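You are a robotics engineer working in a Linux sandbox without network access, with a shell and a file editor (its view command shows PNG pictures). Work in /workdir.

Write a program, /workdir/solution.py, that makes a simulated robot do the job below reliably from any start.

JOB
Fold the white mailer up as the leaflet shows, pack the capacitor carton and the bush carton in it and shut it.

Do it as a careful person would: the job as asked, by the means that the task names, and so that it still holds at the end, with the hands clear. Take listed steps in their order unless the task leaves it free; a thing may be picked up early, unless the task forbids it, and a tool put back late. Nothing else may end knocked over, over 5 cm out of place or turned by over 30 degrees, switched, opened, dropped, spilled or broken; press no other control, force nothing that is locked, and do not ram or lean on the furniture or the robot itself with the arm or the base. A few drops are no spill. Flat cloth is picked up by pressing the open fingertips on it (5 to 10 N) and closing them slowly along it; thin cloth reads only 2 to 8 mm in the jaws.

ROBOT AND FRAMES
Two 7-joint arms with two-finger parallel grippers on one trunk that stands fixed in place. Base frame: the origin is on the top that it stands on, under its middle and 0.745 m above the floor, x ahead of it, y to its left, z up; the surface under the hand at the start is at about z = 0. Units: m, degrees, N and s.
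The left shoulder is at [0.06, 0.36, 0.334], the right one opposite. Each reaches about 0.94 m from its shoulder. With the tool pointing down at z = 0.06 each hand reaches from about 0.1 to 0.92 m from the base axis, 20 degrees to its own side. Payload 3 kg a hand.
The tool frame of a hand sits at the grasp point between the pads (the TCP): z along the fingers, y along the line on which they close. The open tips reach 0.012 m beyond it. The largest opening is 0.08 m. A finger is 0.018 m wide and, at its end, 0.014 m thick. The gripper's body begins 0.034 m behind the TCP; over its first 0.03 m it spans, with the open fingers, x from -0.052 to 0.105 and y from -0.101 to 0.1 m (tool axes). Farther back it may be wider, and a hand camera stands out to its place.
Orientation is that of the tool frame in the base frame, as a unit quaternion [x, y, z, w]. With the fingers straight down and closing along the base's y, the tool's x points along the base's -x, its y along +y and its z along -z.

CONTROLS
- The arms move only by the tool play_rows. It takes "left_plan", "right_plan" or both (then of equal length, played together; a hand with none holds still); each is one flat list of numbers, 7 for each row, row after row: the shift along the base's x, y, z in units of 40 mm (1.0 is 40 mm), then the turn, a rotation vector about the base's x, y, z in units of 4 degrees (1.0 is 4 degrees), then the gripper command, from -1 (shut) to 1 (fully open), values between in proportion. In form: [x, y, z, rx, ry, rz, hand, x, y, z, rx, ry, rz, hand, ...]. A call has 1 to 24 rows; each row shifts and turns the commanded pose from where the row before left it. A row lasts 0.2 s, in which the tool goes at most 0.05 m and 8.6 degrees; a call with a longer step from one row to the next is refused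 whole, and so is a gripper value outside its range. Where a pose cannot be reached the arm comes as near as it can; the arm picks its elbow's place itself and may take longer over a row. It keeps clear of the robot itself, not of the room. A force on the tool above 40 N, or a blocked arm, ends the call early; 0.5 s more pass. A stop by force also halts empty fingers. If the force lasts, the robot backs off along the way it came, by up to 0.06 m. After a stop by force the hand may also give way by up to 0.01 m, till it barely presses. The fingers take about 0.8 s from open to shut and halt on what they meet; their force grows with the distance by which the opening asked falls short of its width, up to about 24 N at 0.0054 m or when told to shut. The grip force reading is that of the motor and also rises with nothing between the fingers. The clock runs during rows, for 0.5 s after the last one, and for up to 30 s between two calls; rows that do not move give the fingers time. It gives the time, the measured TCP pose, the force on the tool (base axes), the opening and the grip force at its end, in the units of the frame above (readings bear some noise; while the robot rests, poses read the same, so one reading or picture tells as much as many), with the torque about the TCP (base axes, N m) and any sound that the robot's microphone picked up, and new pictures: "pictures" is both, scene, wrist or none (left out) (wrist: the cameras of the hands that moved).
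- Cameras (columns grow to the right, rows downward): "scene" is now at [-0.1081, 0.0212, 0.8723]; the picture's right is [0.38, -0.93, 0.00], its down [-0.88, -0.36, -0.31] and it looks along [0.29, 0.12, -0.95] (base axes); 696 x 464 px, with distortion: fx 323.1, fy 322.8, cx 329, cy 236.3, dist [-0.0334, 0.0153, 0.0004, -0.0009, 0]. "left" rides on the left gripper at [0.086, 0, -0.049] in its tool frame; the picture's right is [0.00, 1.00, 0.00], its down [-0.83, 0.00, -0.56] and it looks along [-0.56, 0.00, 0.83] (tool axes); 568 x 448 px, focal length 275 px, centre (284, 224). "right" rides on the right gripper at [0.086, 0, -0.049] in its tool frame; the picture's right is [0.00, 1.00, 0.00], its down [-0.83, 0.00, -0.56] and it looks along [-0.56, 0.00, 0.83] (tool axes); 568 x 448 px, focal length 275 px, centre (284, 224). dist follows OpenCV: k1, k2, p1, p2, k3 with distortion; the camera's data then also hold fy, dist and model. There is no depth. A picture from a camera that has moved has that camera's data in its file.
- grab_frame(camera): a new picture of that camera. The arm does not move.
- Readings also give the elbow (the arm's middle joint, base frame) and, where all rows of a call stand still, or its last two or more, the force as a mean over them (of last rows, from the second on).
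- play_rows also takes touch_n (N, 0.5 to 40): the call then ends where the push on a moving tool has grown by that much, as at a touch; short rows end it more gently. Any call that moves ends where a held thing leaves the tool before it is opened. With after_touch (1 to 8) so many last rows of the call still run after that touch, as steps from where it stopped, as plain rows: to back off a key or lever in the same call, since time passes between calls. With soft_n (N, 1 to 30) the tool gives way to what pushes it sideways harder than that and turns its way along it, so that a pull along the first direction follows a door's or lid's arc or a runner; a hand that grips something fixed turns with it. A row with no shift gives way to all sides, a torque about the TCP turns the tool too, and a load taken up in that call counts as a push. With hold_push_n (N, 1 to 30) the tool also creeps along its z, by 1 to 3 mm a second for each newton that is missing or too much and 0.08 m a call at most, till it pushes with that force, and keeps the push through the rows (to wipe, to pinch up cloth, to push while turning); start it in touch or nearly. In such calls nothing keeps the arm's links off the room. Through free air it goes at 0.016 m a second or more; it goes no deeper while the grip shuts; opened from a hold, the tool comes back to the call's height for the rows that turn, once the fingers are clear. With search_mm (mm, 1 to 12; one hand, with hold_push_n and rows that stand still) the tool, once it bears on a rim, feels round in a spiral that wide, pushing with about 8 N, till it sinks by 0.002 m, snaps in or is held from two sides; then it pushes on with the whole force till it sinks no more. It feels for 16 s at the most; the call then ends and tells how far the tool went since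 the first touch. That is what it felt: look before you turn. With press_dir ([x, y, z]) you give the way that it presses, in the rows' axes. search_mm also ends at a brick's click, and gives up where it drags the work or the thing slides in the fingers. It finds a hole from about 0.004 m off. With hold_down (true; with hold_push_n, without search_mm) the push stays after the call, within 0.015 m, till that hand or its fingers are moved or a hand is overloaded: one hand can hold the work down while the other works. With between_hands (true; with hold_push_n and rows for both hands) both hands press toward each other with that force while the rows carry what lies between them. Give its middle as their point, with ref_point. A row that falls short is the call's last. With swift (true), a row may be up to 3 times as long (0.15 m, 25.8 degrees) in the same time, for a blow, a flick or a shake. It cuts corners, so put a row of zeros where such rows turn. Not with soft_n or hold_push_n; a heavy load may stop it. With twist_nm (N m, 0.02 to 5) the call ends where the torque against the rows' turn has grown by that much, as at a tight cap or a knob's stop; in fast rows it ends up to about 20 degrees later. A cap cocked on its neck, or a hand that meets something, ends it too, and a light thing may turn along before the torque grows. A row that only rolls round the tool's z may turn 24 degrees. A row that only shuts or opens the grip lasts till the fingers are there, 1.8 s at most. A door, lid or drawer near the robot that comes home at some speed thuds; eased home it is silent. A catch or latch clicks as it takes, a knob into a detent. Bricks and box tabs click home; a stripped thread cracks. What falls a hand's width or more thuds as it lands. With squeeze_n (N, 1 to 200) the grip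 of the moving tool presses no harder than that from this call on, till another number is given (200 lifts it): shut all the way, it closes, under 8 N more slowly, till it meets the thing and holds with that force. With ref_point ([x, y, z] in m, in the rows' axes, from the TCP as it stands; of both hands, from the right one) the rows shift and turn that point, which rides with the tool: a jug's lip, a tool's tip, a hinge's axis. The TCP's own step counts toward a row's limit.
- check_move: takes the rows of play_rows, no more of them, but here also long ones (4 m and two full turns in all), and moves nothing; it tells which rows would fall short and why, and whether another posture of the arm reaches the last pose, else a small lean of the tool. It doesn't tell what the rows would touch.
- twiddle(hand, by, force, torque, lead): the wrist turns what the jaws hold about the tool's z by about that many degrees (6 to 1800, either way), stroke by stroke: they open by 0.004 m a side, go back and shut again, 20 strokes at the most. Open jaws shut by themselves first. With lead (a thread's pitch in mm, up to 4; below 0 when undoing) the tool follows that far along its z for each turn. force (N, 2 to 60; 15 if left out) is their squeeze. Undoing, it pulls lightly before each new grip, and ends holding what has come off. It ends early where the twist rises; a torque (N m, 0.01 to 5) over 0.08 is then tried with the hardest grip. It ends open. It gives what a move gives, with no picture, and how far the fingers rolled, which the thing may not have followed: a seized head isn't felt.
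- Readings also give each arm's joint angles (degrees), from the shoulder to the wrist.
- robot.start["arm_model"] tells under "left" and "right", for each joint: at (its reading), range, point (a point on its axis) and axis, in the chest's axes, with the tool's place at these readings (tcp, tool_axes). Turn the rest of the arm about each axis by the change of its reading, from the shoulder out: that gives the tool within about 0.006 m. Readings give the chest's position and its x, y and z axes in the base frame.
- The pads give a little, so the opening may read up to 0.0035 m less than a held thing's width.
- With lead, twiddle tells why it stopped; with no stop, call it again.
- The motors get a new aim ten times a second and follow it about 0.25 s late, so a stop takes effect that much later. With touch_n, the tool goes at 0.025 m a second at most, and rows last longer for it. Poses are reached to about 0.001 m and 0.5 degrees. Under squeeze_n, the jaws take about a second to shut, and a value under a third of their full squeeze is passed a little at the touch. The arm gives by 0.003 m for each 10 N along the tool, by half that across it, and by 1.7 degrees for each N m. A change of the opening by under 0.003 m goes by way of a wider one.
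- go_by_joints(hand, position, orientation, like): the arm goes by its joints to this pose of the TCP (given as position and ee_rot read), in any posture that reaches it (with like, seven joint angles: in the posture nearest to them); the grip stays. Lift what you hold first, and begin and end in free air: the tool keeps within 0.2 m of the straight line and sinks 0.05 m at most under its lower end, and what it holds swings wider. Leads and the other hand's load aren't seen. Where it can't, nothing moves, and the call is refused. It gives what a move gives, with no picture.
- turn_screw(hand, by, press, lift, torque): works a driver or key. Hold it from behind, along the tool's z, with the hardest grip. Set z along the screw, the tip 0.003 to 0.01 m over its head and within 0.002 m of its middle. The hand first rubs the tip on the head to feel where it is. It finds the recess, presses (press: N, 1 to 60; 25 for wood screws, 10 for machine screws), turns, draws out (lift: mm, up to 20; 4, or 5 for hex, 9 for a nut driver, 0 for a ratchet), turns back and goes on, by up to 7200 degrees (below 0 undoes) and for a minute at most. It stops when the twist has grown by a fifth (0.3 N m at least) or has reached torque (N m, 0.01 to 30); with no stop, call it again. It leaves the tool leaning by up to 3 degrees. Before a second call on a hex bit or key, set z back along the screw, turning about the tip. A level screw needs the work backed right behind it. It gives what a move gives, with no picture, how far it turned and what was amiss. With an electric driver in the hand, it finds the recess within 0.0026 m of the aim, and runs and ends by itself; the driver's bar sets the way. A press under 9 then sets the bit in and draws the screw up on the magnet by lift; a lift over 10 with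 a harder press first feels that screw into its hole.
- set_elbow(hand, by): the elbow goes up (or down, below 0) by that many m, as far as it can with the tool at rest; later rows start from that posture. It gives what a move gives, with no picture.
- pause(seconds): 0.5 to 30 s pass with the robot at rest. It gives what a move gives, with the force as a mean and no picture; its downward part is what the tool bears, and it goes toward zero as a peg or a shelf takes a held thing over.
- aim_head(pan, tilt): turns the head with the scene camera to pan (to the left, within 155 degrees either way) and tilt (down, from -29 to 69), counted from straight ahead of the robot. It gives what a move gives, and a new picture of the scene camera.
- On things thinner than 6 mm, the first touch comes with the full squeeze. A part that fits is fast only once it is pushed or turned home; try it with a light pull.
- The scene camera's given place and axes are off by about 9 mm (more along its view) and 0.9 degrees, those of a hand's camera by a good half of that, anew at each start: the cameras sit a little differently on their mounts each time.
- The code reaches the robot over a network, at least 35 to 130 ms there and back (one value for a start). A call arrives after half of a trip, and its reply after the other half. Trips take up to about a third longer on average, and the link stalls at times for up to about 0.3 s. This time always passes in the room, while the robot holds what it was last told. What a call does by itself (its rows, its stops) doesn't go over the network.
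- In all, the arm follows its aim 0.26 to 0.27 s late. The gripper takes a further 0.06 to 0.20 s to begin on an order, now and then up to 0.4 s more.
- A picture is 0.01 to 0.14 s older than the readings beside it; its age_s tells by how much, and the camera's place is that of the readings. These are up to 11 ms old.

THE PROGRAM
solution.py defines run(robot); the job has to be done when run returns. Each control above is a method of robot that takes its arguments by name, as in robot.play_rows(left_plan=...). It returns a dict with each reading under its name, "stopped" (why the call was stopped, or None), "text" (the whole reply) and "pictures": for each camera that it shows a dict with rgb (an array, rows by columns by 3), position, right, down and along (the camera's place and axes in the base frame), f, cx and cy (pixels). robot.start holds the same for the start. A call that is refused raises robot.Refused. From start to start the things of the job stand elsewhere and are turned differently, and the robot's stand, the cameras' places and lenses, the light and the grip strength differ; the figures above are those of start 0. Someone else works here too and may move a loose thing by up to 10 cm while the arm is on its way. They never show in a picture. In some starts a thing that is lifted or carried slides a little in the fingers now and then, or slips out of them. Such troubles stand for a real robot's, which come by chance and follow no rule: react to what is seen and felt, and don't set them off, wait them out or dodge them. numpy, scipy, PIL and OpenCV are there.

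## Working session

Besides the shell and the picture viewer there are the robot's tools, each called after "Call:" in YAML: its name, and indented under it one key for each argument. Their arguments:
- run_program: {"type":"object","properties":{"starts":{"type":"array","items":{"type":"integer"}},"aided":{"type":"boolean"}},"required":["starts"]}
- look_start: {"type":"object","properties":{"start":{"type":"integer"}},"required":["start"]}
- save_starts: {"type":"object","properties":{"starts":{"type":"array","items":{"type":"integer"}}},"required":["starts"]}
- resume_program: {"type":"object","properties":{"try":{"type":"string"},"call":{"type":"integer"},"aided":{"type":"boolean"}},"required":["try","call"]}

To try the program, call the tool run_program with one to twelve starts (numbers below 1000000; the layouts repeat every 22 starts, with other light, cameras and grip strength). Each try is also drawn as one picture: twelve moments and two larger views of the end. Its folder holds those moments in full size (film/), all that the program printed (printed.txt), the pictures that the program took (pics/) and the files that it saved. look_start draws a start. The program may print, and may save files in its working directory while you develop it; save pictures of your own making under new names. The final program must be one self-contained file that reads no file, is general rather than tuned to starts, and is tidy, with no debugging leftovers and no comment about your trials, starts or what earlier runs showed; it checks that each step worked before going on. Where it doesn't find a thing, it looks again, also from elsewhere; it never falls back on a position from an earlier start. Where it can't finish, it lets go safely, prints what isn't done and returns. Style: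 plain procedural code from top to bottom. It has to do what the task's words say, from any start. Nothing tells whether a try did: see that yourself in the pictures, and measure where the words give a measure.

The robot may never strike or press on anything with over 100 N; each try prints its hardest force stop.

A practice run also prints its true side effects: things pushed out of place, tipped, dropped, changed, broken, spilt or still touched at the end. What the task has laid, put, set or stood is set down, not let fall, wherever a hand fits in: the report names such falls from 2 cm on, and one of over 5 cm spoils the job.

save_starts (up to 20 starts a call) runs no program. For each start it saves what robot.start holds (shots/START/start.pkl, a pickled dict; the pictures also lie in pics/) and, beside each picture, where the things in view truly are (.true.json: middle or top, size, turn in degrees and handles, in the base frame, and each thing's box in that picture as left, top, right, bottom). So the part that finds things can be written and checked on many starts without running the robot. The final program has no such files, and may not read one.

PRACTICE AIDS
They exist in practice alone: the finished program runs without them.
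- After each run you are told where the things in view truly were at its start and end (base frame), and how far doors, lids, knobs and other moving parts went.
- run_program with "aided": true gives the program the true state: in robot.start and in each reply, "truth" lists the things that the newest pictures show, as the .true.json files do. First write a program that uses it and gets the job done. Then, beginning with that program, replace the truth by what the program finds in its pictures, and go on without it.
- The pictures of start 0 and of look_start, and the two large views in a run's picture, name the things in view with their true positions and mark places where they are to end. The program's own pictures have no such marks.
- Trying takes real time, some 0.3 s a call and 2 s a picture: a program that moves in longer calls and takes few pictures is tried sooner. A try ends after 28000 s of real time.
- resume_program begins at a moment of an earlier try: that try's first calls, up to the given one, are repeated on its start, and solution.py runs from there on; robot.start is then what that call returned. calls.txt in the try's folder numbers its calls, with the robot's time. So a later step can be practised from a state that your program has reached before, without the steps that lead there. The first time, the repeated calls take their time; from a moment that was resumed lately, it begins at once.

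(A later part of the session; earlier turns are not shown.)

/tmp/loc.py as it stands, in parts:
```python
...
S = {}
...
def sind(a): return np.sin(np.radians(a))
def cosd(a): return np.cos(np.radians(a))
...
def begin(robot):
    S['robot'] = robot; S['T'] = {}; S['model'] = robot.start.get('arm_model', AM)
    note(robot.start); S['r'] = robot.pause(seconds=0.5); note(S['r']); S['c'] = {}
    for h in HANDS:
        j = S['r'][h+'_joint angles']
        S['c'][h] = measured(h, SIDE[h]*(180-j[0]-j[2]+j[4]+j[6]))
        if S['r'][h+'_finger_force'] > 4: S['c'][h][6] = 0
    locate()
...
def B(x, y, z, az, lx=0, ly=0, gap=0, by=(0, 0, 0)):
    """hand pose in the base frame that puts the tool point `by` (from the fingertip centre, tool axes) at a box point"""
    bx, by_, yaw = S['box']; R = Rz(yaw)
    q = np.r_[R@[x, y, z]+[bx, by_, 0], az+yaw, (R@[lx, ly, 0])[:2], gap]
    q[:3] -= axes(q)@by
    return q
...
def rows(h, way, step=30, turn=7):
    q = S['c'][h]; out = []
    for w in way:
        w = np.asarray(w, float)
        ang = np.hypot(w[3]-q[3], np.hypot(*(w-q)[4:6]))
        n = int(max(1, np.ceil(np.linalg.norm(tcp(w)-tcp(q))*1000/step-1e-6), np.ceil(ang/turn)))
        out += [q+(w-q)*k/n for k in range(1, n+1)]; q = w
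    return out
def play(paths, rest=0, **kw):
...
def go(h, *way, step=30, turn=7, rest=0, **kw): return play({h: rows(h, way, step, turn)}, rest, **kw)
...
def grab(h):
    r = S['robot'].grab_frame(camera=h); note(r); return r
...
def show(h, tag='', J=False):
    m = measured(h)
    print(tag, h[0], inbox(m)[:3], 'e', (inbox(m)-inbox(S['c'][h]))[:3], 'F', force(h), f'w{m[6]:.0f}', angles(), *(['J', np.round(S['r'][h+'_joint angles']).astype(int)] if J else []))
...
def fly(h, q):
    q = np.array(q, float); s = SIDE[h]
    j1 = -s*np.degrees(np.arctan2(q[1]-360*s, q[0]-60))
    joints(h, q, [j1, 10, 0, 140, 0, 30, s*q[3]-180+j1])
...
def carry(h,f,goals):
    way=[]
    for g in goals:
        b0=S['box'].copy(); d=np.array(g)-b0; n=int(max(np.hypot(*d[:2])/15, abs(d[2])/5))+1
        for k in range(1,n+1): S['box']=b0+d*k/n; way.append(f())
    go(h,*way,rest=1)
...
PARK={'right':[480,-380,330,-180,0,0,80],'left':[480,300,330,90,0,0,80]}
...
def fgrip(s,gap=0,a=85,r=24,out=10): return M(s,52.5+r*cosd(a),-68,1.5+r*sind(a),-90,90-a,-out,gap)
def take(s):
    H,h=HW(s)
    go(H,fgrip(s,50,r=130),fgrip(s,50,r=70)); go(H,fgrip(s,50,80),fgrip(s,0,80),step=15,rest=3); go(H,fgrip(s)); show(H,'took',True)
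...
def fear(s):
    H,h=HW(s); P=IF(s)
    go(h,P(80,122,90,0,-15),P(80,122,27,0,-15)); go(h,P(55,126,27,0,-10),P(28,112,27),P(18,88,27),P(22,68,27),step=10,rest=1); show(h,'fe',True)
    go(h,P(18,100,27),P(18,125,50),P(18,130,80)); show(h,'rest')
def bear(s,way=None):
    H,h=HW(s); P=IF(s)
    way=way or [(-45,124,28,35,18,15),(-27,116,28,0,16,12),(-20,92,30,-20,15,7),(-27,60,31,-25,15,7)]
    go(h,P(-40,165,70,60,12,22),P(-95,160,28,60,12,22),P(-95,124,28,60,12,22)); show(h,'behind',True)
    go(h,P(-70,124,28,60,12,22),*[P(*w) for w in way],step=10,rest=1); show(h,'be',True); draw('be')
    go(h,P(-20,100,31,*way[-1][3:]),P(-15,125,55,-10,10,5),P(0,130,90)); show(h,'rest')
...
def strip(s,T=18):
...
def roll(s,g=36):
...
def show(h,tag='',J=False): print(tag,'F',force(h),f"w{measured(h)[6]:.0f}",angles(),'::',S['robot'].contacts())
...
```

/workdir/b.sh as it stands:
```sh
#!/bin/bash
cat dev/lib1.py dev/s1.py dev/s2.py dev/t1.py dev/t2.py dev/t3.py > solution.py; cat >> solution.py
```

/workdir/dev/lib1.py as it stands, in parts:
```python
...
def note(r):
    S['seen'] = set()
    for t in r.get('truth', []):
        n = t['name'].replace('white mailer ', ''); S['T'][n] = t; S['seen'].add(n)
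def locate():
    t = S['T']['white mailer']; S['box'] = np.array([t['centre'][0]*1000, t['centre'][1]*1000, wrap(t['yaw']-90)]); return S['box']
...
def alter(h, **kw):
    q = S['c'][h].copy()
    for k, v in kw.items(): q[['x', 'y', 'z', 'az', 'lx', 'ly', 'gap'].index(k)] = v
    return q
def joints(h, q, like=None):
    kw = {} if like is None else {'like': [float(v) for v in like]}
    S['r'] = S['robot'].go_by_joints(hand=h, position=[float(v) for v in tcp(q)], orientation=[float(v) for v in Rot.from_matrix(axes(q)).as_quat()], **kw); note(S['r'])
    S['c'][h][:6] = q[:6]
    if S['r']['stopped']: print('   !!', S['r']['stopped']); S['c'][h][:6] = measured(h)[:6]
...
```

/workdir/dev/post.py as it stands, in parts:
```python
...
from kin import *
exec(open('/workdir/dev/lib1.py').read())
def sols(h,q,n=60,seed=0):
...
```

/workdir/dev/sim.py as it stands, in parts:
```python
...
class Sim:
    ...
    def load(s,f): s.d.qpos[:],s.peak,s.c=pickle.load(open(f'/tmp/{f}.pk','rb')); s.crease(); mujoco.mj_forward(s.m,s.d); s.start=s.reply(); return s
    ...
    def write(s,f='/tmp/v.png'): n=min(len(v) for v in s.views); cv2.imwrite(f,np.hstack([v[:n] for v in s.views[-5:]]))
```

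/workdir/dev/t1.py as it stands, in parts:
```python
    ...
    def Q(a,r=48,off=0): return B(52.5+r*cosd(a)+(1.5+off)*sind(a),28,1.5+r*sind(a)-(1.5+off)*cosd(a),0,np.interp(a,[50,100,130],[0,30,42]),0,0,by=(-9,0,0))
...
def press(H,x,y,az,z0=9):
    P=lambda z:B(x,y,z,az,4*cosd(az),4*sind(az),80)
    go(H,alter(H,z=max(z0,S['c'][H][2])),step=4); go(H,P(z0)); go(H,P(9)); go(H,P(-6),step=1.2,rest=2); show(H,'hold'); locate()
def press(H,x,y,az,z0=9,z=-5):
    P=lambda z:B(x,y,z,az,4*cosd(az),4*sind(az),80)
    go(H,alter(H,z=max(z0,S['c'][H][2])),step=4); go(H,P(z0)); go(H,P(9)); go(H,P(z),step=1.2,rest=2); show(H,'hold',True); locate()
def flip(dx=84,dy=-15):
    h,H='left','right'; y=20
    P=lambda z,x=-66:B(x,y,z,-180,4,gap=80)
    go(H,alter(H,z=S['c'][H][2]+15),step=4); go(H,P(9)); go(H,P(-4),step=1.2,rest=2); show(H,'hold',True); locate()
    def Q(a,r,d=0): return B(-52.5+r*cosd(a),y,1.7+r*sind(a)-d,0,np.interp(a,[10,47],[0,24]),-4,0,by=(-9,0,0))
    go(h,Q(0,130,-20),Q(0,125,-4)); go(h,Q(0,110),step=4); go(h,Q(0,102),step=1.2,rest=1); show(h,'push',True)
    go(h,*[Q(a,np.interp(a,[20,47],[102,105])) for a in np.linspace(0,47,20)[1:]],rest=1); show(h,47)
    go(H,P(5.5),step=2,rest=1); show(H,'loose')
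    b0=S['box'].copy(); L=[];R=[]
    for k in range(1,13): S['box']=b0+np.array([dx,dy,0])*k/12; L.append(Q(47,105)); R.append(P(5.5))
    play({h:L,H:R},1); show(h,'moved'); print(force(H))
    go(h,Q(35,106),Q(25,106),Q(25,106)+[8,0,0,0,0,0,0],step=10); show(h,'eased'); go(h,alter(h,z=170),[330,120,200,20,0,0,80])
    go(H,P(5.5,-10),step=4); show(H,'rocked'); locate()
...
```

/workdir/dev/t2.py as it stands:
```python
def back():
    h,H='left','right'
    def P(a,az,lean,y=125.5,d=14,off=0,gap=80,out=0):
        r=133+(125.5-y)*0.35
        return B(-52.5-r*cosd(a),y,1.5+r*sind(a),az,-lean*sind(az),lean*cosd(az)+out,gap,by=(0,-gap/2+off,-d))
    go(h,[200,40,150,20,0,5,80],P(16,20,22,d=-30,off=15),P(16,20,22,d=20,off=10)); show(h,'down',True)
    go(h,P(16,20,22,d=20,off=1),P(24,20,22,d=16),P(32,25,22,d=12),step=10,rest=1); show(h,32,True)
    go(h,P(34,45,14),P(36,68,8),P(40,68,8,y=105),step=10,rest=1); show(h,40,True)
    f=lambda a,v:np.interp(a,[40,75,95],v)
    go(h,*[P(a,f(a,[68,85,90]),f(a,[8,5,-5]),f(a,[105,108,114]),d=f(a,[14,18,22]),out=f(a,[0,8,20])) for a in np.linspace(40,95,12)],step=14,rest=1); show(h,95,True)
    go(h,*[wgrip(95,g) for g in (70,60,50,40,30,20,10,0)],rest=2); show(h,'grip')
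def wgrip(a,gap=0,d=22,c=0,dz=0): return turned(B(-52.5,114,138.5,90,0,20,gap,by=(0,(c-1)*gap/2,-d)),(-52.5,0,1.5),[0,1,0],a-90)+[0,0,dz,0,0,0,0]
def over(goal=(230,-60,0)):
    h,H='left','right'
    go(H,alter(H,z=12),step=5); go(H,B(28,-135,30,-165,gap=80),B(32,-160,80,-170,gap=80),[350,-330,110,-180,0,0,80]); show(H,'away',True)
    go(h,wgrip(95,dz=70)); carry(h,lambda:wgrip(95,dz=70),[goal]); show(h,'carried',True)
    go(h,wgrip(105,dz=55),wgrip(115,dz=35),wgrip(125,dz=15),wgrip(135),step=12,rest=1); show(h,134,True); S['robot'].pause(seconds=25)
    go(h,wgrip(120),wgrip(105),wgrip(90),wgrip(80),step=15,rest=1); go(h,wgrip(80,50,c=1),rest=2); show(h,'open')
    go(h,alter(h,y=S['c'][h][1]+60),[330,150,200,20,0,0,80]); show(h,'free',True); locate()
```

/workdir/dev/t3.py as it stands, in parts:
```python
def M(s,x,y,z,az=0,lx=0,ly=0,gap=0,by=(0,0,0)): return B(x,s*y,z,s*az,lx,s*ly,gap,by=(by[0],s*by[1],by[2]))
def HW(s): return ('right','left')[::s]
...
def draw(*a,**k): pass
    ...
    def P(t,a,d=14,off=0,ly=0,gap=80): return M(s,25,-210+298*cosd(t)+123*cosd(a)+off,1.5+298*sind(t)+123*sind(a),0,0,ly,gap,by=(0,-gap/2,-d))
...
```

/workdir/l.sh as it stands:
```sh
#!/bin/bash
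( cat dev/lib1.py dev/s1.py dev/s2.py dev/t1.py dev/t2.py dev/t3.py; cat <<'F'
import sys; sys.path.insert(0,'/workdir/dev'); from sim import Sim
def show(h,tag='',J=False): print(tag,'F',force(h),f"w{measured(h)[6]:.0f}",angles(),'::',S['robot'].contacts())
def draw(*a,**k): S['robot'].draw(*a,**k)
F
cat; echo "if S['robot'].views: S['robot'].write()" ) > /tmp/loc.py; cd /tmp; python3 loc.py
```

Call:
resume_program:
  try: "069_start0"
  call: 51
  aided: true

```text
start 0: the program ran to its end; ended at 148 s after 8 calls; force stops 0; side effects: spares mailer right dust is still touched; picture: runs/070_start0/film.png
truly, at the start (base frame, m): white mailer middle [0.19, -0.055, 0.002], turned 111.0 degrees; capacitor carton middle [0.035, 0.228, 0.009], turned -47.0 degrees; white mailer inside top [0.187, -0.057, 0.003], turned 111.0 degrees; bush carton middle [0.17, 0.215, 0.009], turned -129.0 degrees; mailer leaflet middle [0.495, -0.199, 0.133], turned -80.0 degrees; yellow t-shirt middle [0.311, 0.308, 0.032], its own corners (two of the hem, then the upper outer ends) [[0.29, 0.365, 0.001], [0.337, 0.315, 0.001], [0.301, 0.202, 0.004], [0.275, 0.28, 0.001]], the middle of its top edge [0.278, 0.293, 0.059], 18% lying open; switch base leaflet middle [0.579, 0.662, 0.468], turned -90.0 degrees; green shorts middle [0.601, 0.264, 0.031], its own corners (two of the hem, then the upper outer ends) [[0.638, 0.233, 0.001], [0.675, 0.33, 0.002], [0.484, 0.33, 0.002], [0.559, 0.211, 0.002]], the middle of its top edge [0.5, 0.178, 0.001], 22% lying open; white mailer left front ear middle [0.304, -0.127, 0.002], turned to -0.0 degrees (shut 90.0, open 0.0); white mailer front wall middle [0.267, -0.026, 0.002], turned to 0.0 degrees (shut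 90.0, open 0.0); white mailer right front ear middle [0.227, 0.075, 0.002], turned to -0.0 degrees (shut 90.0, open 0.0); white mailer left outer wall middle [0.233, -0.165, 0.002], turned to -0.0 degrees (shut 90.0, open 0.0); white mailer left wall top middle [0.245, -0.196, 0.002], turned to 0.0 degrees (shut 90.0, open 0.0); white mailer left inner wall middle [0.256, -0.226, 0.002], turned to 0.0 degrees (shut 90.0, open 0.0)
truly, at the end (base frame, m): white mailer middle [0.298, -0.105, 0.002], turned 91.0 degrees; capacitor carton middle [0.035, 0.228, 0.009], turned -47.0 degrees; bush carton middle [0.17, 0.215, 0.009], turned -129.0 degrees; white mailer right lid wing middle [0.248, -0.007, 0.112], turned to -0.1 degrees (shut 90.0, open 0.0); white mailer left front ear middle [0.359, -0.212, 0.029], turned to 0.3 degrees (shut 90.0, open 0.0); white mailer left wall top middle [0.3, -0.256, 0.002], turned to -0.5 degrees (shut 90.0, open 0.0); white mailer left inner wall middle [0.3, -0.288, 0.002], turned to 0.5 degrees (shut 90.0, open 0.0); white mailer left outer wall middle [0.299, -0.223, 0.002], turned to 0.1 degrees (shut 90.0, open 0.0); white mailer right back ear middle [0.244, 0.002, 0.03], turned to 0.2 degrees (shut 90.0, open 0.0); white mailer left lid wing middle [0.251, -0.204, 0.112], turned to 0.1 degrees (shut 90.0, open 0.0); white mailer left back ear middle [0.246, -0.213, 0.03], turned to 0.1 degrees (shut 90.0, open 0.0); white mailer lid middle [0.249, -0.105, 0.111], turned to 5.5 degrees (shut 90.0, open 0.0); white mailer tuck flap middle [0.256, -0.105, 0.188], turned to 0.0 degrees (shut 90.0, open 0.0); white mailer right outer wall middle [0.296, 0.013, 0.002], turned to 0.1 degrees (shut 90.0, open 0.0); white mailer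 right wall top middle [0.296, 0.046, 0.002], turned to 0.0 degrees (shut 90.0, open 0.0); white mailer right front ear middle [0.356, 0.004, 0.029], turned to 0.4 degrees (shut 90.0, open 0.0)
truly, parts that move: white mailer left front ear turns from 90 (shut) to 0 (open) degrees: -0 at the start, -0 to 0.3 on the way, 0.3 at the end; white mailer front wall turns from 90 (shut) to 0 (open) degrees: 0 at the start, 0 to 75.7 on the way, 74.5 at the end; white mailer right front ear turns from 90 (shut) to 0 (open) degrees: -0 at the start, -0 to 0.4 on the way, 0.4 at the end; white mailer left outer wall turns from 90 (shut) to 0 (open) degrees: -0 at the start, -0 to 2.2 on the way, 0.1 at the end; white mailer left wall top turns from 90 (shut) to 0 (open) degrees: 0 at the start, -0.6 to 0 on the way, -0.5 at the end; white mailer left inner wall turns from 90 (shut) to 0 (open) degrees: 0 at the start, 0 to 0.6 on the way, 0.5 at the end; white mailer back wall turns from 90 (shut) to 0 (open) degrees: 16.1 at the start, 15.9 to 35.8 on the way, 35.8 at the end; white mailer right outer wall turns from 90 (shut) to 0 (open) degrees: 0.4 at the start, 0.1 to 0.4 on the way, 0.1 at the end
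down l [-169.1   92.2   30.5] e [-0.9 -0.2 -0.4] F [-0.6  0.1  0.4] w80 F=75 B=16 |+ |- @[ 294. -105.    2.] 1 tilt 0 J [ 69  24  20 165  27 -32 -99]
32 l [-148.1   88.1   76.7] e [-0.3  0.3  0.9] F [-0.3  0.  -0.2] w80 F=75 B=27 lid=2 |+ w=5 |- o=2 @[ 294. -105.    5.] 1 tilt 2 J [  71   12   18  167   34  -22 -100]
40 l [-122.1   89.3   84.9] e [-0.7 -0.1  1.6] F [-0.7  0.5 -1. ] w80 F=75 B=36 lid=5 |+ w=9 |- o=2 @[ 294. -105.    4.] 1 tilt 2 J [114   5 -40 160 -15  12 -22]
95 l [ -2.9 104.6 115.4] e [-0.3 -1.3  1.4] F [-1.7  0.1 -0.2] w80 lid=8 |+ w=6 |- @[ 294. -105.    2.] 1 tilt 0 J [125   6 -64 153  68  20 -92]
grip l [-43.6 105.7 118. ] e [-1.2 -0.8  0.6] F [-1.1  0.6  3.8] w3 F=75 lid=3 |+ |- @[ 294. -105.    2.] 1 tilt 0
   !! ['right hand out of reach, approached as far as the arm can: row 3 (row 3: joint 6, 7 at its end (1 is at the shoulder); short by 0.009 m and 1.0 degrees)']
ABORT at [ 327.3 -262.7   70.6 -169.1   -0.2   -0.1   79.9] r [  30.6 -158.2   70.6] e [-21.5  67.7 -39.4] F [-0.  -0.7 -0.8] w80 lid=6 |+ |- @[ 298. -105.    2.] 1 tilt 0 J [  79   31  -72  154 -115  -33  118]
```

```bash
cd /workdir && sed -i 's/go(H,B(28,-135,30,-165,gap=80),B(32,-160,80,-170,gap=80)/go(H,B(24,-130,25,-160,gap=80)); joints(H,S["c"][H].copy(),[27,12,0,172,0,-5,6]); show(H,"unswivel",True); go(H,B(34,-130,45,-165,gap=80),B(40,-135,72,-170,gap=80),B(75,-165,80,-175,gap=80)/' dev/t2.py && ./b.sh <<'E'
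def main():
    S['c']['right']=B(28,-124,-5,-160,4*cosd(-160),4*sind(-160),80)
    back(); over()
    fly('right',[370,-180,160,-120,0,0,80]); show('right','fly',True)
    take(1); fear(1); bear(1); strip(1); roll(1); grab('scene')
E
```

```text
(no output)
```

Call:
resume_program:
  try: "069_start0"
  call: 51
  aided: true

```text
start 0: the program ran to its end; ended at 193 s after 17 calls; force stops 0; side effects: none; picture: runs/071_start0/film.png
truly, at the start (base frame, m): white mailer middle [0.19, -0.055, 0.002], turned 111.0 degrees; capacitor carton middle [0.035, 0.228, 0.009], turned -47.0 degrees; white mailer inside top [0.187, -0.057, 0.003], turned 111.0 degrees; bush carton middle [0.17, 0.215, 0.009], turned -129.0 degrees; mailer leaflet middle [0.495, -0.199, 0.133], turned -80.0 degrees; yellow t-shirt middle [0.311, 0.308, 0.032], its own corners (two of the hem, then the upper outer ends) [[0.29, 0.365, 0.001], [0.337, 0.315, 0.001], [0.301, 0.202, 0.004], [0.275, 0.28, 0.001]], the middle of its top edge [0.278, 0.293, 0.059], 18% lying open; switch base leaflet middle [0.579, 0.662, 0.468], turned -90.0 degrees; green shorts middle [0.601, 0.264, 0.031], its own corners (two of the hem, then the upper outer ends) [[0.638, 0.233, 0.001], [0.675, 0.33, 0.002], [0.484, 0.33, 0.002], [0.559, 0.211, 0.002]], the middle of its top edge [0.5, 0.178, 0.001], 22% lying open; white mailer left front ear middle [0.304, -0.127, 0.002], turned to -0.0 degrees (shut 90.0, open 0.0); white mailer front wall middle [0.267, -0.026, 0.002], turned to 0.0 degrees (shut 90.0, open 0.0); white mailer right front ear middle [0.227, 0.075, 0.002], turned to -0.0 degrees (shut 90.0, open 0.0); white mailer left outer wall middle [0.233, -0.165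, 0.002], turned to -0.0 degrees (shut 90.0, open 0.0); white mailer left wall top middle [0.245, -0.196, 0.002], turned to 0.0 degrees (shut 90.0, open 0.0); white mailer left inner wall middle [0.256, -0.226, 0.002], turned to 0.0 degrees (shut 90.0, open 0.0)
truly, at the end (base frame, m): white mailer middle [0.231, -0.06, 0.002], turned 90.0 degrees; capacitor carton middle [0.035, 0.228, 0.009], turned -47.0 degrees; white mailer inside top [0.227, -0.06, 0.003], turned 90.0 degrees; bush carton middle [0.17, 0.215, 0.009], turned -129.0 degrees; white mailer right lid wing middle [0.154, 0.038, 0.109], turned to -0.5 degrees (shut 90.0, open 0.0); white mailer right inner wall middle [0.232, 0.123, 0.003], turned to -0.0 degrees (shut 90.0, open 0.0); white mailer right front ear middle [0.292, 0.047, 0.029], turned to 0.4 degrees (shut 90.0, open 0.0); white mailer right wall top middle [0.232, 0.09, 0.002], turned to 0.0 degrees (shut 90.0, open 0.0); white mailer right back ear middle [0.173, 0.048, 0.029], turned to -0.0 degrees (shut 90.0, open 0.0); white mailer right outer wall middle [0.232, 0.058, 0.002], turned to 0.7 degrees (shut 90.0, open 0.0); white mailer left inner wall middle [0.231, -0.244, 0.002], turned to 0.4 degrees (shut 90.0, open 0.0); white mailer left front ear middle [0.291, -0.169, 0.029], turned to 0.3 degrees (shut 90.0, open 0.0); white mailer left wall top middle [0.231, -0.211, 0.002], turned to -0.4 degrees (shut 90.0, open 0.0); mailer leaflet middle [0.523, -0.197, 0.133], turned -86.0 degrees; white mailer tuck flap middle [0.138, -0.06, 0.184], turned to 0.0 degrees (shut 90.0, open 0.0); white mailer lid middle [0.154, -0.06, 0.109], turned to 0.7 degrees (shut 90.0, open 0.0)
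truly, parts that move: white mailer left front ear turns from 90 (shut) to 0 (open) degrees: -0 at the start, -0 to 0.3 on the way, 0.3 at the end; white mailer front wall turns from 90 (shut) to 0 (open) degrees: 0 at the start, 0 to 74.6 on the way, 74.4 at the end; white mailer right front ear turns from 90 (shut) to 0 (open) degrees: -0 at the start, -0 to 0.4 on the way, 0.4 at the end; white mailer left outer wall turns from 90 (shut) to 0 (open) degrees: -0 at the start, -0 to 1.9 on the way, 0.2 at the end; white mailer left wall top turns from 90 (shut) to 0 (open) degrees: 0 at the start, -0.6 to 0 on the way, -0.4 at the end; white mailer left inner wall turns from 90 (shut) to 0 (open) degrees: 0 at the start, 0 to 0.6 on the way, 0.4 at the end; white mailer left back ear turns from 90 (shut) to 0 (open) degrees: 0.1 at the start, 0.1 to 0.1 on the way, 0.1 at the end; white mailer back wall turns from 90 (shut) to 0 (open) degrees: 15.9 at the start, 15.9 to 132.9 on the way, 76.8 at the end
down l [-170.2   93.    29.6] e [-2.   0.7 -1.3] F [ 0.8 -0.4 -0.1] w80 F=75 B=16 |+ |- @[ 294. -105.    2.] 1 tilt 0 J [ 73  24  16 165  25 -32 -96]
32 l [-148.3   89.1   75.5] e [-0.6  1.3 -0.3] F [-0.9  1.3 -0.6] w80 F=75 B=27 lid=2 |+ w=5 |- o=2 @[ 294. -105.    4.] 1 tilt 2 J [ 75  12  14 167  32 -22 -98]
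40 l [-122.3   89.7   84.8] e [-1.   0.3  1.5] F [-1.2  0.5  0. ] w80 F=75 B=36 lid=5 |+ w=8 |- o=1 @[ 294. -105.    3.] 1 tilt 1 J [111   5 -38 160 -18  12 -20]
95 l [ -3.1 104.9 115.1] e [-0.5 -0.9  1.1] F [-2.   0.6  0.1] w80 lid=7 |+ w=6 |- @[ 294. -105.    2.] 1 tilt 0 J [121   5 -60 154  67  19 -91]
grip l [-43.5 106.1 117.3] e [-1.2 -0.4 -0.1] F [-1.2 -0.4  0.2] w3 F=75 lid=2 |+ |- @[ 294. -105.    2.] 1 tilt 0
unswivel r [  24.5 -130.1   25.1] e [ 0.5 -0.1  0.1] F [-0.1 -0.5 -0.1] w80 F=75 lid=6 |+ w=-1 |- @[ 300. -105.    2.] 1 tilt 0 J [ 24  10  -1 172  -7  -2   9]
away r [  51.4 -227.4  111. ] e [-0.7 -1.5  1. ] F [ 0.   0.4 -0.9] w80 B=88 lid=6 |+ w=-1 |- @[ 300. -105.    2.] 0 tilt 0 J [ 42 -21 -49 174 -39  26  31]
carried l [-40.8 105.3 186.7] e [ 1.6 -1.2 -0.7] F [ 0.7 -0.3 -1.6] w3 B=52 lid=2 |+ |- @[221. -60.  36.] 0 tilt 41 J [ 60 -29  11 174  44  23 -58]
134 l [ 29.4 105.9  85.3] e [-0.3 -0.5  1.6] F [1.  0.8 5. ] w3 F=74 B=132 lid=4 |+ |- @[233. -60.   2.] 1 tilt 0 J [ 52  14 -12 146  56  61 -88]
open l [-73.  106.3 115.8] e [-0.3 -0.2 -0.2] F [-0.  -0.1 -0.2] w50 F=74 B=77 lid=1 |+ o=1 |- @[231. -60.   2.] 0 tilt 0
   !! ['left hand out of reach, approached as far as the arm can: row 9 (row 9: joint 6, 7 at its end (1 is at the shoulder); short by 0.016 m and 6.0 degrees)']
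ABORT at [251.3 131.8 163.2  50.8  -4.4   9.3  69.2] l [ 21.3 191.8 163.2] e [-78.7 -18.2 -36.8] F [ 0.3 -0.5  0.7] w69 lid=1 |+ o=1 |- @[231. -60.   2.] 0 tilt 0 J [ 131  -25  -68  154  135  -33 -209]
```

```bash
cd /workdir
cat >> dev/t3.py <<'E'
def bear(s,way=None):
    H,h=HW(s); P=lambda x,y,z,az,lx,ly,gap:M(s,x,y,z,az,lx,ly,gap,by=(0,-gap/2,0))
    way=way or [(-45,121,27,45,14,14,80),(-27,108,27,25,14,12,60),(-21,88,27,10,14,12,36),(-23,66,27,10,14,12,24)]
    go(h,P(-50,150,75,60,10,10,80),P(-82,146,27,60,12,20,80),P(-82,120,27,60,12,20,80)); show(h,'behind',True)
    go(h,P(-66,121,27,60,12,20,80),*[P(*w) for w in way],step=10,rest=1); show(h,'be',True); draw('be')
    go(h,P(-21,90,27,10,14,10,50),P(-15,125,27,5,10,0,80),P(0,130,80,0,0,0,80)); show(h,'rest')
E
./l.sh <<'E'
begin(Sim().load('fe')); S['box']=np.array([240.,-60,0]); bear(1); strip(1)
E
```

```text
behind F [-0.5  1.   0.2] w80 F=85 B=75 |+ fe=94 w=-1 |- @[239.6 -61.5   1.5] 1 tilt 0 :: L.body/+wing:2.9 L.fin+/+frontear:2.1 L.tip+/+frontear:4.6 R.tip+/front:5.5 R.tip-/front:5.7
be F [0.4 1.4 0.3] w24 F=85 B=82 |+ fe=77 be=123 w=-1 |- @[238.5 -62.5   1.5] 1 tilt 0 :: L.block/+wing:0.3 L.body/+wing:0.7 L.fin+/+frontear:2.2 L.tip+/+frontear:1.6 L.tip-/+backear:2.0 R.tip+/front:7.7 R.tip-/front:8.3
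rest F [-0. -0. -0.] w80 F=85 B=79 |+ fe=77 be=69 w=-1 |- @[239.1 -61.4   1.5] 1 tilt 0 :: L.tip-/+backear:1.1 R.tip+/front:7.6 R.tip-/front:7.5
rolled F [ 0.1  0.2 -0.1] w3 F=80 B=79 |+ fe=77 be=69 w=-1 |- o=2 t=2 i=2 @[239.6 -70.6  60.7] -1 tilt 18 :: R.tip+/front:5.5 R.tip-/front:5.5 -backear/-outer:0.5 -frontear/-outer:0.3
by F [0. 0. 0.] w80 F=80 B=79 |+ fe=77 be=69 w=-1 |- o=2 t=2 i=2 @[239.6 -70.6  59.8] -1 tilt 18 :: R.tip+/front:4.9 R.tip-/front:4.9 -backear/-outer:0.4 -frontear/-outer:0.3
35 F [-0.1  0.7 -0.3] w80 F=80 B=79 |+ fe=77 be=69 o=13 t=6 i=5 w=-1 |- o=2 t=2 i=2 @[239.4 -71.   60.6] -1 tilt 18 :: L.tip-/+inner:1.2 R.tip+/front:5.1 R.tip-/front:5.2 -backear/-outer:0.5 -frontear/-outer:0.3
60 F [0.1 1.  0.4] w80 F=85 B=73 |+ fe=84 be=76 o=53 t=7 i=6 w=-1 |- t=1 i=1 @[238.6 -62.3   1.5] 1 tilt 0 :: L.tip-/+inner:1.3 R.tip+/front:6.4 R.tip-/front:6.4 -backear/-outer:0.8 -frontear/-outer:0.3 +backear/+outer:0.5 +frontear/+outer:0.4
86 F [0.3 1.  0.1] w36 F=85 B=73 |+ fe=88 be=86 o=79 t=7 i=7 w=-1 |- t=1 i=1 @[238.6 -62.3   1.5] 1 tilt 0 :: L.tip-/+inner:1.6 R.tip+/front:6.4 R.tip-/front:6.3 +backear/+outer:0.7 +frontear/+outer:0.4
rest F [ 0. -0. -0.] w36 F=85 B=73 |+ fe=82 be=70 o=36 w=-1 |- t=1 i=1 @[239.  -61.7   1.5] 1 tilt 0 :: L.tip-/+inner:1.0 R.tip+/front:6.4 R.tip-/front:6.3 +backear/+outer:0.5 +frontear/+outer:0.3
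```

```bash
cd /workdir && python3 - <<'E'
s=open('/workdir/dev/t1.py').read()
a=s.index("    go(H,P(5.5),step=2,rest=1); show(H,'loose')"); b=s.index("def back():")
s=s[:a]+'''    go(h,Q(35,106),Q(22,106),Q(20,106)+[10,0,0,0,0,0,0],step=10); show(h,'eased'); go(h,alter(h,z=140),[290,80,170,20,0,0,80])
    go(H,P(5.5),step=3); go(H,B(30,0,5.5,-180,gap=80),step=10); R=lambda:B(42.5,0,5.5,-180,gap=80); go(H,R(),step=3); show(H,'rocked',True)
    carry(H,R,[(294,-106,0)]); go(H,B(20,0,5.5,-180,gap=80)); show(H,'shoved',True); locate()
    go(H,B(10,-126,14,-160,gap=80)); show(H,'pre',True)
    joints(H,S['c'][H].copy(),[31,20,-18,166,-55,-7,50]); show(H,'swivel',True)
    press(H,28,-124,-160)
'''
open('/workdir/dev/t1.py','w').write(s)
s=open('/workdir/dev/t2.py').read()
s=s.replace("goal=(230,-60,0)","goal=(232,-90,0)").replace("alter(h,y=S['c'][h][1]+60),[330,150,200,20,0,0,80]","alter(h,y=S['c'][h][1]+28,ly=12,lx=0),B(60,140,150,60,gap=80),[340,110,170,20,0,0,80]").replace("[350,-330,110,-180,0,0,80]","[390,-300,130,-180,0,0,80]").replace("B(75,-165,80,-175,gap=80)","B(65,-160,85,-175,gap=80)")
open('/workdir/dev/t2.py','w').write(s)
s=open('/workdir/dev/lib1.py').read()
s=s.replace("S['T'][n] = t; S['seen'].add(n)","o = S['T'].get(n, t); S['T'][n] = t; S['seen'].add(n)\n        if 'now' not in t and 'centre' in t and n != 'white mailer' and np.linalg.norm(np.subtract(o['centre'], t['centre'])) > .003: print('   MOVED', n, o['centre'], t['centre'])")
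open('/workdir/dev/lib1.py','w').write(s)
E
./b.sh <<'E'
def main():
    S['c']['right']=B(-37,28,-6,-180,4,gap=80)
    flip(); back(); over()
    fly('right',[350,-170,150,-100,0,0,80]); show('right','fly',True)
    take(1); carry('right',lambda:fgrip(1),[(245,-85,0)]); bear(1); fear(1); strip(1); roll(1); grab('scene')
E
```

```text
(no output)
```

Call:
resume_program:
  try: "056_start0"
  call: 30
  aided: true

```text
start 0: the program ran to its end; ended at 126 s after 22 calls; force stops 0; side effects: spares mailer is still touched; spares mailer left side is still touched; spares mailer left inner is still touched; picture: runs/072_start0/film.png
truly, at the start (base frame, m): white mailer middle [0.19, -0.055, 0.002], turned 111.0 degrees; capacitor carton middle [0.035, 0.228, 0.009], turned -47.0 degrees; white mailer inside top [0.187, -0.057, 0.003], turned 111.0 degrees; bush carton middle [0.17, 0.215, 0.009], turned -129.0 degrees; mailer leaflet middle [0.495, -0.199, 0.133], turned -80.0 degrees; yellow t-shirt middle [0.311, 0.308, 0.032], its own corners (two of the hem, then the upper outer ends) [[0.29, 0.365, 0.001], [0.337, 0.315, 0.001], [0.301, 0.202, 0.004], [0.275, 0.28, 0.001]], the middle of its top edge [0.278, 0.293, 0.059], 18% lying open; switch base leaflet middle [0.579, 0.662, 0.468], turned -90.0 degrees; green shorts middle [0.601, 0.264, 0.031], its own corners (two of the hem, then the upper outer ends) [[0.638, 0.233, 0.001], [0.675, 0.33, 0.002], [0.484, 0.33, 0.002], [0.559, 0.211, 0.002]], the middle of its top edge [0.5, 0.178, 0.001], 22% lying open; white mailer left front ear middle [0.304, -0.127, 0.002], turned to -0.0 degrees (shut 90.0, open 0.0); white mailer front wall middle [0.267, -0.026, 0.002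], turned to 0.0 degrees (shut 90.0, open 0.0); white mailer right front ear middle [0.227, 0.075, 0.002], turned to -0.0 degrees (shut 90.0, open 0.0); white mailer left outer wall middle [0.233, -0.165, 0.002], turned to -0.0 degrees (shut 90.0, open 0.0); white mailer left wall top middle [0.245, -0.196, 0.002], turned to 0.0 degrees (shut 90.0, open 0.0); white mailer left inner wall middle [0.256, -0.226, 0.002], turned to 0.0 degrees (shut 90.0, open 0.0)
truly, at the end (base frame, m): white mailer middle [0.291, -0.108, 0.002], turned 90.0 degrees; capacitor carton middle [0.035, 0.228, 0.009], turned -47.0 degrees; white mailer inside top [0.287, -0.108, 0.003], turned 90.0 degrees; bush carton middle [0.17, 0.215, 0.009], turned -129.0 degrees; white mailer right lid wing middle [0.131, -0.01, 0.025], turned to 0.2 degrees (shut 90.0, open 0.0); white mailer left outer wall middle [0.292, -0.226, 0.002], turned to 0.0 degrees (shut 90.0, open 0.0); white mailer left front ear middle [0.351, -0.216, 0.029], turned to 0.4 degrees (shut 90.0, open 0.0); white mailer left wall top middle [0.292, -0.259, 0.002], turned to -0.3 degrees (shut 90.0, open 0.0); white mailer left inner wall middle [0.292, -0.291, 0.002], turned to 0.3 degrees (shut 90.0, open 0.0); white mailer lid middle [0.131, -0.108, 0.024], turned to -1.4 degrees (shut 90.0, open 0.0); white mailer left back ear middle [0.212, -0.216, 0.008], turned to 0.1 degrees (shut 90.0, open 0.0); white mailer tuck flap middle [0.056, -0.109, 0.039], turned to -0.0 degrees (shut 90.0, open 0.0); white mailer front wall middle [0.351, -0.108, 0.03], turned to 75.0 degrees (shut 90.0, open 0.0); white mailer back wall middle [0.21, -0.108, 0.008], turned to 12.7 degrees (shut 90.0, open 0.0); white mailer right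 outer wall middle [0.291, 0.01, 0.002], turned to 0.3 degrees (shut 90.0, open 0.0); mailer leaflet middle [0.495, -0.199, 0.133], turned -80.0 degrees
truly, parts that move: white mailer left front ear turns from 90 (shut) to 0 (open) degrees: -0 at the start, -0 to 0.4 on the way, 0.4 at the end; white mailer front wall turns from 90 (shut) to 0 (open) degrees: 0 at the start, 0 to 101.6 on the way, 75 at the end; white mailer right front ear turns from 90 (shut) to 0 (open) degrees: -0 at the start, -0 to 0.6 on the way, 0.5 at the end; white mailer left outer wall turns from 90 (shut) to 0 (open) degrees: -0 at the start, -0 to -0 on the way, 0 at the end; white mailer left wall top turns from 90 (shut) to 0 (open) degrees: 0 at the start, -0.3 to 0 on the way, -0.3 at the end; white mailer left inner wall turns from 90 (shut) to 0 (open) degrees: 0 at the start, 0 to 0.3 on the way, 0.3 at the end; white mailer back wall turns from 90 (shut) to 0 (open) degrees: 0 at the start, 0 to 46.3 on the way, 12.7 at the end; white mailer right back ear turns from 90 (shut) to 0 (open) degrees: 0.2 at the start, 0.2 to 0.3 on the way, 0.2 at the end
hold r [-67.5  19.    3.2] e [-1.5 -1.   7.2] F [-6.  -2.  26.4] w80 F=76 |+ |- @[ 194. -112.    2.] 0 tilt 0 J [ 56  17  24 171  27  -7  52]
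push l [62.1 20.3  2.1] e [3.6 0.3 0.4] F [7.6 1.1 0.1] w0 F=102 |+ |- @[ 194. -112.    2.] 0 tilt 0 J [ 16  43  45 129 -59  38 -72]
47 l [27.7 22.2 75.5] e [0.4 2.1 0.6] F [ 1.8 -0.2 -0.8] w0 F=79 B=46 |+ o=3 |- @[ 177. -112.   40.] 0 tilt 46
eased l [66.3 21.  37.2] e [0.2 0.9 0.3] F [-0.4 -0.1 -0.7] w0 F=77 B=16 |+ o=2 |- @[ 192. -112.   16.] 0 tilt 16
rocked r [42.4 -0.3  5.3] e [-0.1 -0.3 -0.2] F [ 0.1 -0.4  0.4] w80 F=76 B=12 lid=-1 |+ |- @[ 216. -115.    3.] 2 tilt 1 J [ 54  16   6 168  22  -4  38]
shoved r [19.5 -1.7  6.1] e [-0.5 -1.7  0.6] F [-1.1  0.  -0.3] w80 F=75 B=13 lid=-1 |+ |- @[ 291. -108.    3.] 0 tilt 2 J [ 51  19  -2 160  18   2  32]
pre r [   9.7 -128.6   13.7] e [-0.3 -2.6 -0.3] F [ 0.4 -0.2 -0.7] w80 F=75 B=13 lid=-1 |+ |- @[ 291. -108.    8.] 0 tilt 7 J [ 20  13  14 174  24  -7 -10]
swivel r [  10.4 -125.5   14. ] e [0.4 0.5 0. ] F [ 0.   0.1 -0.7] w80 F=75 B=13 lid=-1 |+ |- @[ 291. -108.    8.] 0 tilt 7 J [ 34  15 -21 170 -55  -7  50]
hold r [  28.7 -124.5    3.3] e [ 0.7 -0.5  8.3] F [-0.  -6.  27.1] w80 F=75 B=13 lid=-1 |+ |- @[ 291. -108.    2.] 0 tilt 0 J [ 53  24 -38 167 -56 -18  53]
   !! ['left hand out of reach, approached as far as the arm can: row 10 (row 10: joint 3, 5 at its end (1 is at the shoulder); short by 0.01 m and 1.0 degrees)']
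ABORT at [121.  -13.1  39.4  20.4  -8.5  20.1  79.7] l [-170.    94.9   39.4] e [-1.7  2.6  8.5] F [-0.1  0.7  0.4] w80 F=75 B=13 lid=-1 |+ |- @[ 291. -108.    2.] 0 tilt 0 J [ -83  -18  164  143 -163    2   86]
```

```bash
cd /workdir && ./b.sh <<'E'
def main():
    fly('right',PARK['right']); h='left'; log=[]
    def J(): return list(S['r'][h+'_joint angles'])
    def walk(*way,step=30,n=1):
        R=rows(h,way,step)
        for i in range(0,len(R),n):
            j=J(); q=S['c'][h].copy(); play({h:R[i:i+n]}); log.append((j,q.tolist(),[r.tolist() for r in R[i:i+n]],J())); json.dump(log,open('ik.json','w'))
    a=[350,50,150,20,0,0,80]; b=[250,100,150,20,0,0,80]; c=[250,100,40,20,0,0,80]; d=[300,0,40,60,20,10,80]; e=[150,0,60,30,0,15,80]
    for like in ([45,10,0,140,0,30,-110],[45,10,0,140,40,30,-150]):
        joints(h,np.array(a,float),like); walk(a,a,a,a); walk(b,b,b,b,c,c,c,d,d,e,e,a)
    joints(h,np.array(a,float),like); walk(b,c,d,e,a,n=4)
    joints(h,np.array(a,float),like); walk(b,c,d,step=8,n=4)
    print(len(log))
E
```

```text
(no output)
```

Call:
run_program:
  starts: [0]
  aided: true

```text
start 0: the program ran to its end; ended at 97 s after 105 calls; force stops 0; side effects: mailer leaflet is still touched; picture: runs/073_start0/film.png
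truly, at the start (base frame, m): white mailer middle [0.19, -0.055, 0.002], turned 111.0 degrees; capacitor carton middle [0.035, 0.228, 0.009], turned -47.0 degrees; white mailer inside top [0.187, -0.057, 0.003], turned 111.0 degrees; bush carton middle [0.17, 0.215, 0.009], turned -129.0 degrees; mailer leaflet middle [0.495, -0.199, 0.133], turned -80.0 degrees; yellow t-shirt middle [0.311, 0.308, 0.032], its own corners (two of the hem, then the upper outer ends) [[0.29, 0.365, 0.001], [0.337, 0.315, 0.001], [0.301, 0.202, 0.004], [0.275, 0.28, 0.001]], the middle of its top edge [0.278, 0.293, 0.059], 18% lying open; switch base leaflet middle [0.579, 0.662, 0.468], turned -90.0 degrees; green shorts middle [0.601, 0.264, 0.031], its own corners (two of the hem, then the upper outer ends) [[0.638, 0.233, 0.001], [0.675, 0.33, 0.002], [0.484, 0.33, 0.002], [0.559, 0.211, 0.002]], the middle of its top edge [0.5, 0.178, 0.001], 22% lying open; white mailer left front ear middle [0.304, -0.127, 0.002], turned to -0.0 degrees (shut 90.0, open 0.0); white mailer front wall middle [0.267, -0.026, 0.002], turned to 0.0 degrees (shut 90.0, open 0.0); white mailer right front ear middle [0.227, 0.075, 0.002], turned to -0.0 degrees (shut 90.0, open 0.0); white mailer left outer wall middle [0.233, -0.165, 0.002], turned to -0.0 degrees (shut 90.0, open 0.0); white mailer left wall top middle [0.245, -0.196, 0.002], turned to 0.0 degrees (shut 90.0, open 0.0); white mailer left inner wall middle [0.256, -0.226, 0.002], turned to 0.0 degrees (shut 90.0, open 0.0)
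truly, at the end (base frame, m): white mailer middle [0.19, -0.055, 0.002], turned 111.0 degrees; capacitor carton middle [0.035, 0.228, 0.009], turned -47.0 degrees; white mailer inside top [0.187, -0.057, 0.003], turned 111.0 degrees; bush carton middle [0.17, 0.215, 0.009], turned -129.0 degrees; white mailer front wall middle [0.267, -0.026, 0.002], turned to 0.0 degrees (shut 90.0, open 0.0); white mailer right front ear middle [0.227, 0.075, 0.002], turned to -0.0 degrees (shut 90.0, open 0.0); white mailer left front ear middle [0.304, -0.127, 0.002], turned to -0.0 degrees (shut 90.0, open 0.0); white mailer right outer wall middle [0.148, 0.055, 0.002], turned to -0.0 degrees (shut 90.0, open 0.0); white mailer left outer wall middle [0.233, -0.165, 0.002], turned to -0.0 degrees (shut 90.0, open 0.0); white mailer right wall top middle [0.136, 0.086, 0.002], turned to 0.0 degrees (shut 90.0, open 0.0); white mailer left wall top middle [0.245, -0.196, 0.002], turned to 0.0 degrees (shut 90.0, open 0.0); white mailer back wall middle [0.114, -0.085, 0.002], turned to -0.0 degrees (shut 90.0, open 0.0); white mailer right inner wall middle [0.125, 0.116, 0.002], turned to 0.0 degrees (shut 90.0, open 0.0); white mailer right back ear middle [0.076, 0.017, 0.002], turned to 0.0 degrees (shut 90.0, open 0.0); white mailer left inner wall middle [0.256, -0.226, 0.002], turned to 0.0 degrees (shut 90.0, open 0.0); white mailer left back ear middle [0.154, -0.185, 0.002], turned to 0.0 degrees (shut 90.0, open 0.0)
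truly, parts that move: white mailer left front ear turns from 90 (shut) to 0 (open) degrees: -0 at the start, -0 to -0 on the way, -0 at the end; white mailer front wall turns from 90 (shut) to 0 (open) degrees: 0 at the start, 0 to 0 on the way, 0 at the end; white mailer right front ear turns from 90 (shut) to 0 (open) degrees: -0 at the start, -0 to -0 on the way, -0 at the end; white mailer left outer wall turns from 90 (shut) to 0 (open) degrees: -0 at the start, -0 to -0 on the way, -0 at the end; white mailer left wall top turns from 90 (shut) to 0 (open) degrees: 0 at the start, 0 to 0 on the way, 0 at the end; white mailer left inner wall turns from 90 (shut) to 0 (open) degrees: 0 at the start, 0 to 0 on the way, 0 at the end; white mailer right outer wall turns from 90 (shut) to 0 (open) degrees: -0 at the start, -0 to -0 on the way, -0 at the end; white mailer right wall top turns from 90 (shut) to 0 (open) degrees: 0 at the start, 0 to 0 on the way, 0 at the end
   resync left [-0.   3.4  4.3]
   resync left [-3.  -4.7 -3.2]
   resync left [ 0.9 -5.2 -2. ]
   resync left [-1.2  6.1  1.9]
99
```

```bash
cd /workdir && cat > /tmp/k.py <<'E'
import sys,glob; sys.path.insert(0,'/workdir/dev')
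exec(open('/workdir/dev/lib1.py').read()); import kin
log=json.load(open(sorted(glob.glob('runs/073*/**/ik.json',recursive=True))[0]))
def null(j):
    p,R,P,A=kin.fk('left',np.radians(j)); n=np.linalg.svd(np.vstack([np.cross(A,p-P).T,A.T]))[2][-1]; return n*np.sign(n[4])
for i,(j0,q,R,j1) in enumerate(log):
    d=np.subtract(j1,j0); n=null(np.add(j0,j1)/2)
    if i<20 or 37<i<78: print(i,np.array(R[-1][:6]).round().astype(int),np.round(j1).astype(int),f'{d@n:.1f}')
E
python3 /tmp/k.py | tr -s ' '
```

```text
0 [350 50 150 20 0 0] [ 41 -3 6 152 0 31 -114] 0.0
1 [350 50 150 20 0 0] [ 41 -3 6 152 0 31 -114] 0.0
2 [350 50 150 20 0 0] [ 41 -3 6 152 0 31 -114] 0.0
3 [350 50 150 20 0 0] [ 41 -3 6 152 0 31 -114] 0.0
4 [325 62 150 20 0 0] [ 42 -7 6 156 1 30 -113] 0.1
5 [300 75 150 20 0 0] [ 43 -11 7 161 3 30 -112] 0.1
6 [275 88 150 20 0 0] [ 48 -16 5 166 2 30 -110] -5.0
7 [250 100 150 20 0 0] [ 49 -20 6 170 4 30 -109] 0.1
8 [250 100 150 20 0 0] [ 49 -20 6 170 4 30 -109] 0.1
9 [250 100 150 20 0 0] [ 49 -20 6 170 4 30 -109] -0.0
10 [250 100 150 20 0 0] [ 49 -20 6 170 4 30 -109] 0.0
11 [250 100 122 20 0 0] [ 49 -14 6 170 4 23 -108] -0.2
12 [250 100 95 20 0 0] [ 48 -7 6 170 3 17 -108] 0.0
13 [250 100 68 20 0 0] [ 47 0 7 170 0 10 -106] 0.0
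14 [250 100 40 20 0 0] [ 48 7 4 168 -7 4 -101] -0.6
15 [250 100 40 20 0 0] [ 48 7 4 169 -7 4 -101] 0.0
16 [250 100 40 20 0 0] [ 48 7 4 168 -7 4 -101] -0.0
17 [257 86 40 26 3 1] [ 37 9 17 165 6 7 -107] -0.7
18 [264 71 40 31 6 3] [ 31 11 22 162 14 9 -109] -0.4
19 [271 57 40 37 9 4] [ 28 12 25 158 19 13 -108] -0.4
38 [325 44 139 21 0 2] [ 26 -3 25 154 6 27 -113] -0.0
39 [350 50 150 20 0 0] [ 24 -3 23 152 2 31 -115] -0.1
40 [350 50 150 20 0 0] [ 24 -3 23 152 2 31 -115] 0.0
41 [350 50 150 20 0 0] [ 24 -3 23 152 2 31 -115] 0.0
42 [350 50 150 20 0 0] [ 24 -3 23 152 2 31 -115] 0.0
43 [350 50 150 20 0 0] [ 24 -3 23 152 2 31 -115] 0.0
44 [325 62 150 20 0 0] [ 26 -8 24 156 6 30 -116] -0.0
45 [300 75 150 20 0 0] [ 28 -12 24 161 10 30 -117] -0.1
46 [275 88 150 20 0 0] [ 31 -17 24 165 13 31 -117] -0.1
47 [250 100 150 20 0 0] [ 35 -22 24 169 17 32 -117] -0.2
48 [250 100 150 20 0 0] [ 35 -22 24 169 16 32 -117] -0.0
49 [250 100 150 20 0 0] [ 35 -22 24 169 16 32 -117] 0.0
50 [250 100 150 20 0 0] [ 35 -22 24 169 16 32 -117] 0.0
51 [250 100 122 20 0 0] [ 33 -15 25 170 15 25 -116] -0.2
52 [250 100 95 20 0 0] [ 31 -7 26 170 11 17 -114] -0.3
53 [250 100 68 20 0 0] [ 26 0 27 169 -1 10 -106] -0.2
54 [250 100 40 20 0 0] [ 32 9 14 167 -26 5 -88] -3.4
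55 [250 100 40 20 0 0] [ 32 9 15 167 -26 5 -88] -0.0
56 [250 100 40 20 0 0] [ 32 9 15 167 -26 5 -88] 0.0
57 [257 86 40 26 3 1] [ 22 11 26 165 -14 7 -93] 0.3
58 [264 71 40 31 6 3] [ 14 13 34 162 -6 9 -95] -0.3
59 [271 57 40 37 9 4] [ 12 15 37 159 2 12 -96] 3.0
60 [279 43 40 43 11 6] [ 9 18 40 156 6 14 -95] -0.2
61 [286 29 40 49 14 7] [ 8 20 40 152 9 17 -93] -0.1
62 [293 14 40 54 17 9] [ 7 23 41 149 12 20 -90] -0.2
63 [300 0 40 60 20 10] [ 7 25 41 145 14 23 -87] -0.1
64 [300 0 40 60 20 10] [ 7 25 41 145 14 23 -88] -0.0
65 [275 0 43 55 17 11] [ 6 22 45 151 14 16 -90] -0.2
66 [250 0 47 50 13 12] [ 7 21 48 155 14 10 -91] -0.1
67 [225 0 50 45 10 12] [ 10 19 49 159 13 3 -91] -0.3
68 [200 0 53 40 7 13] [ 15 17 49 162 12 -3 -91] -0.4
69 [175 0 57 35 3 14] [ 26 14 44 166 13 -8 -90] -0.8
70 [150 0 60 30 0 15] [ 41 12 37 168 17 -13 -91] -1.1
71 [150 0 60 30 0 15] [ 41 12 37 168 17 -13 -91] -0.0
72 [175 6 71 29 0 13] [ 31 8 42 167 12 -6 -92] -0.2
73 [200 12 82 28 0 11] [ 15 6 53 166 10 0 -96] -1.0
74 [225 19 94 26 0 9] [ 1 1 66 164 24 7 -110] -4.6
75 [250 25 105 25 0 8] [ 0 -3 64 162 27 13 -116] 0.2
76 [275 31 116 24 0 6] [ 1 -5 58 160 21 19 -116] -6.3
77 [300 38 128 22 0 4] [ -1 -5 56 157 17 24 -118] -0.5
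```

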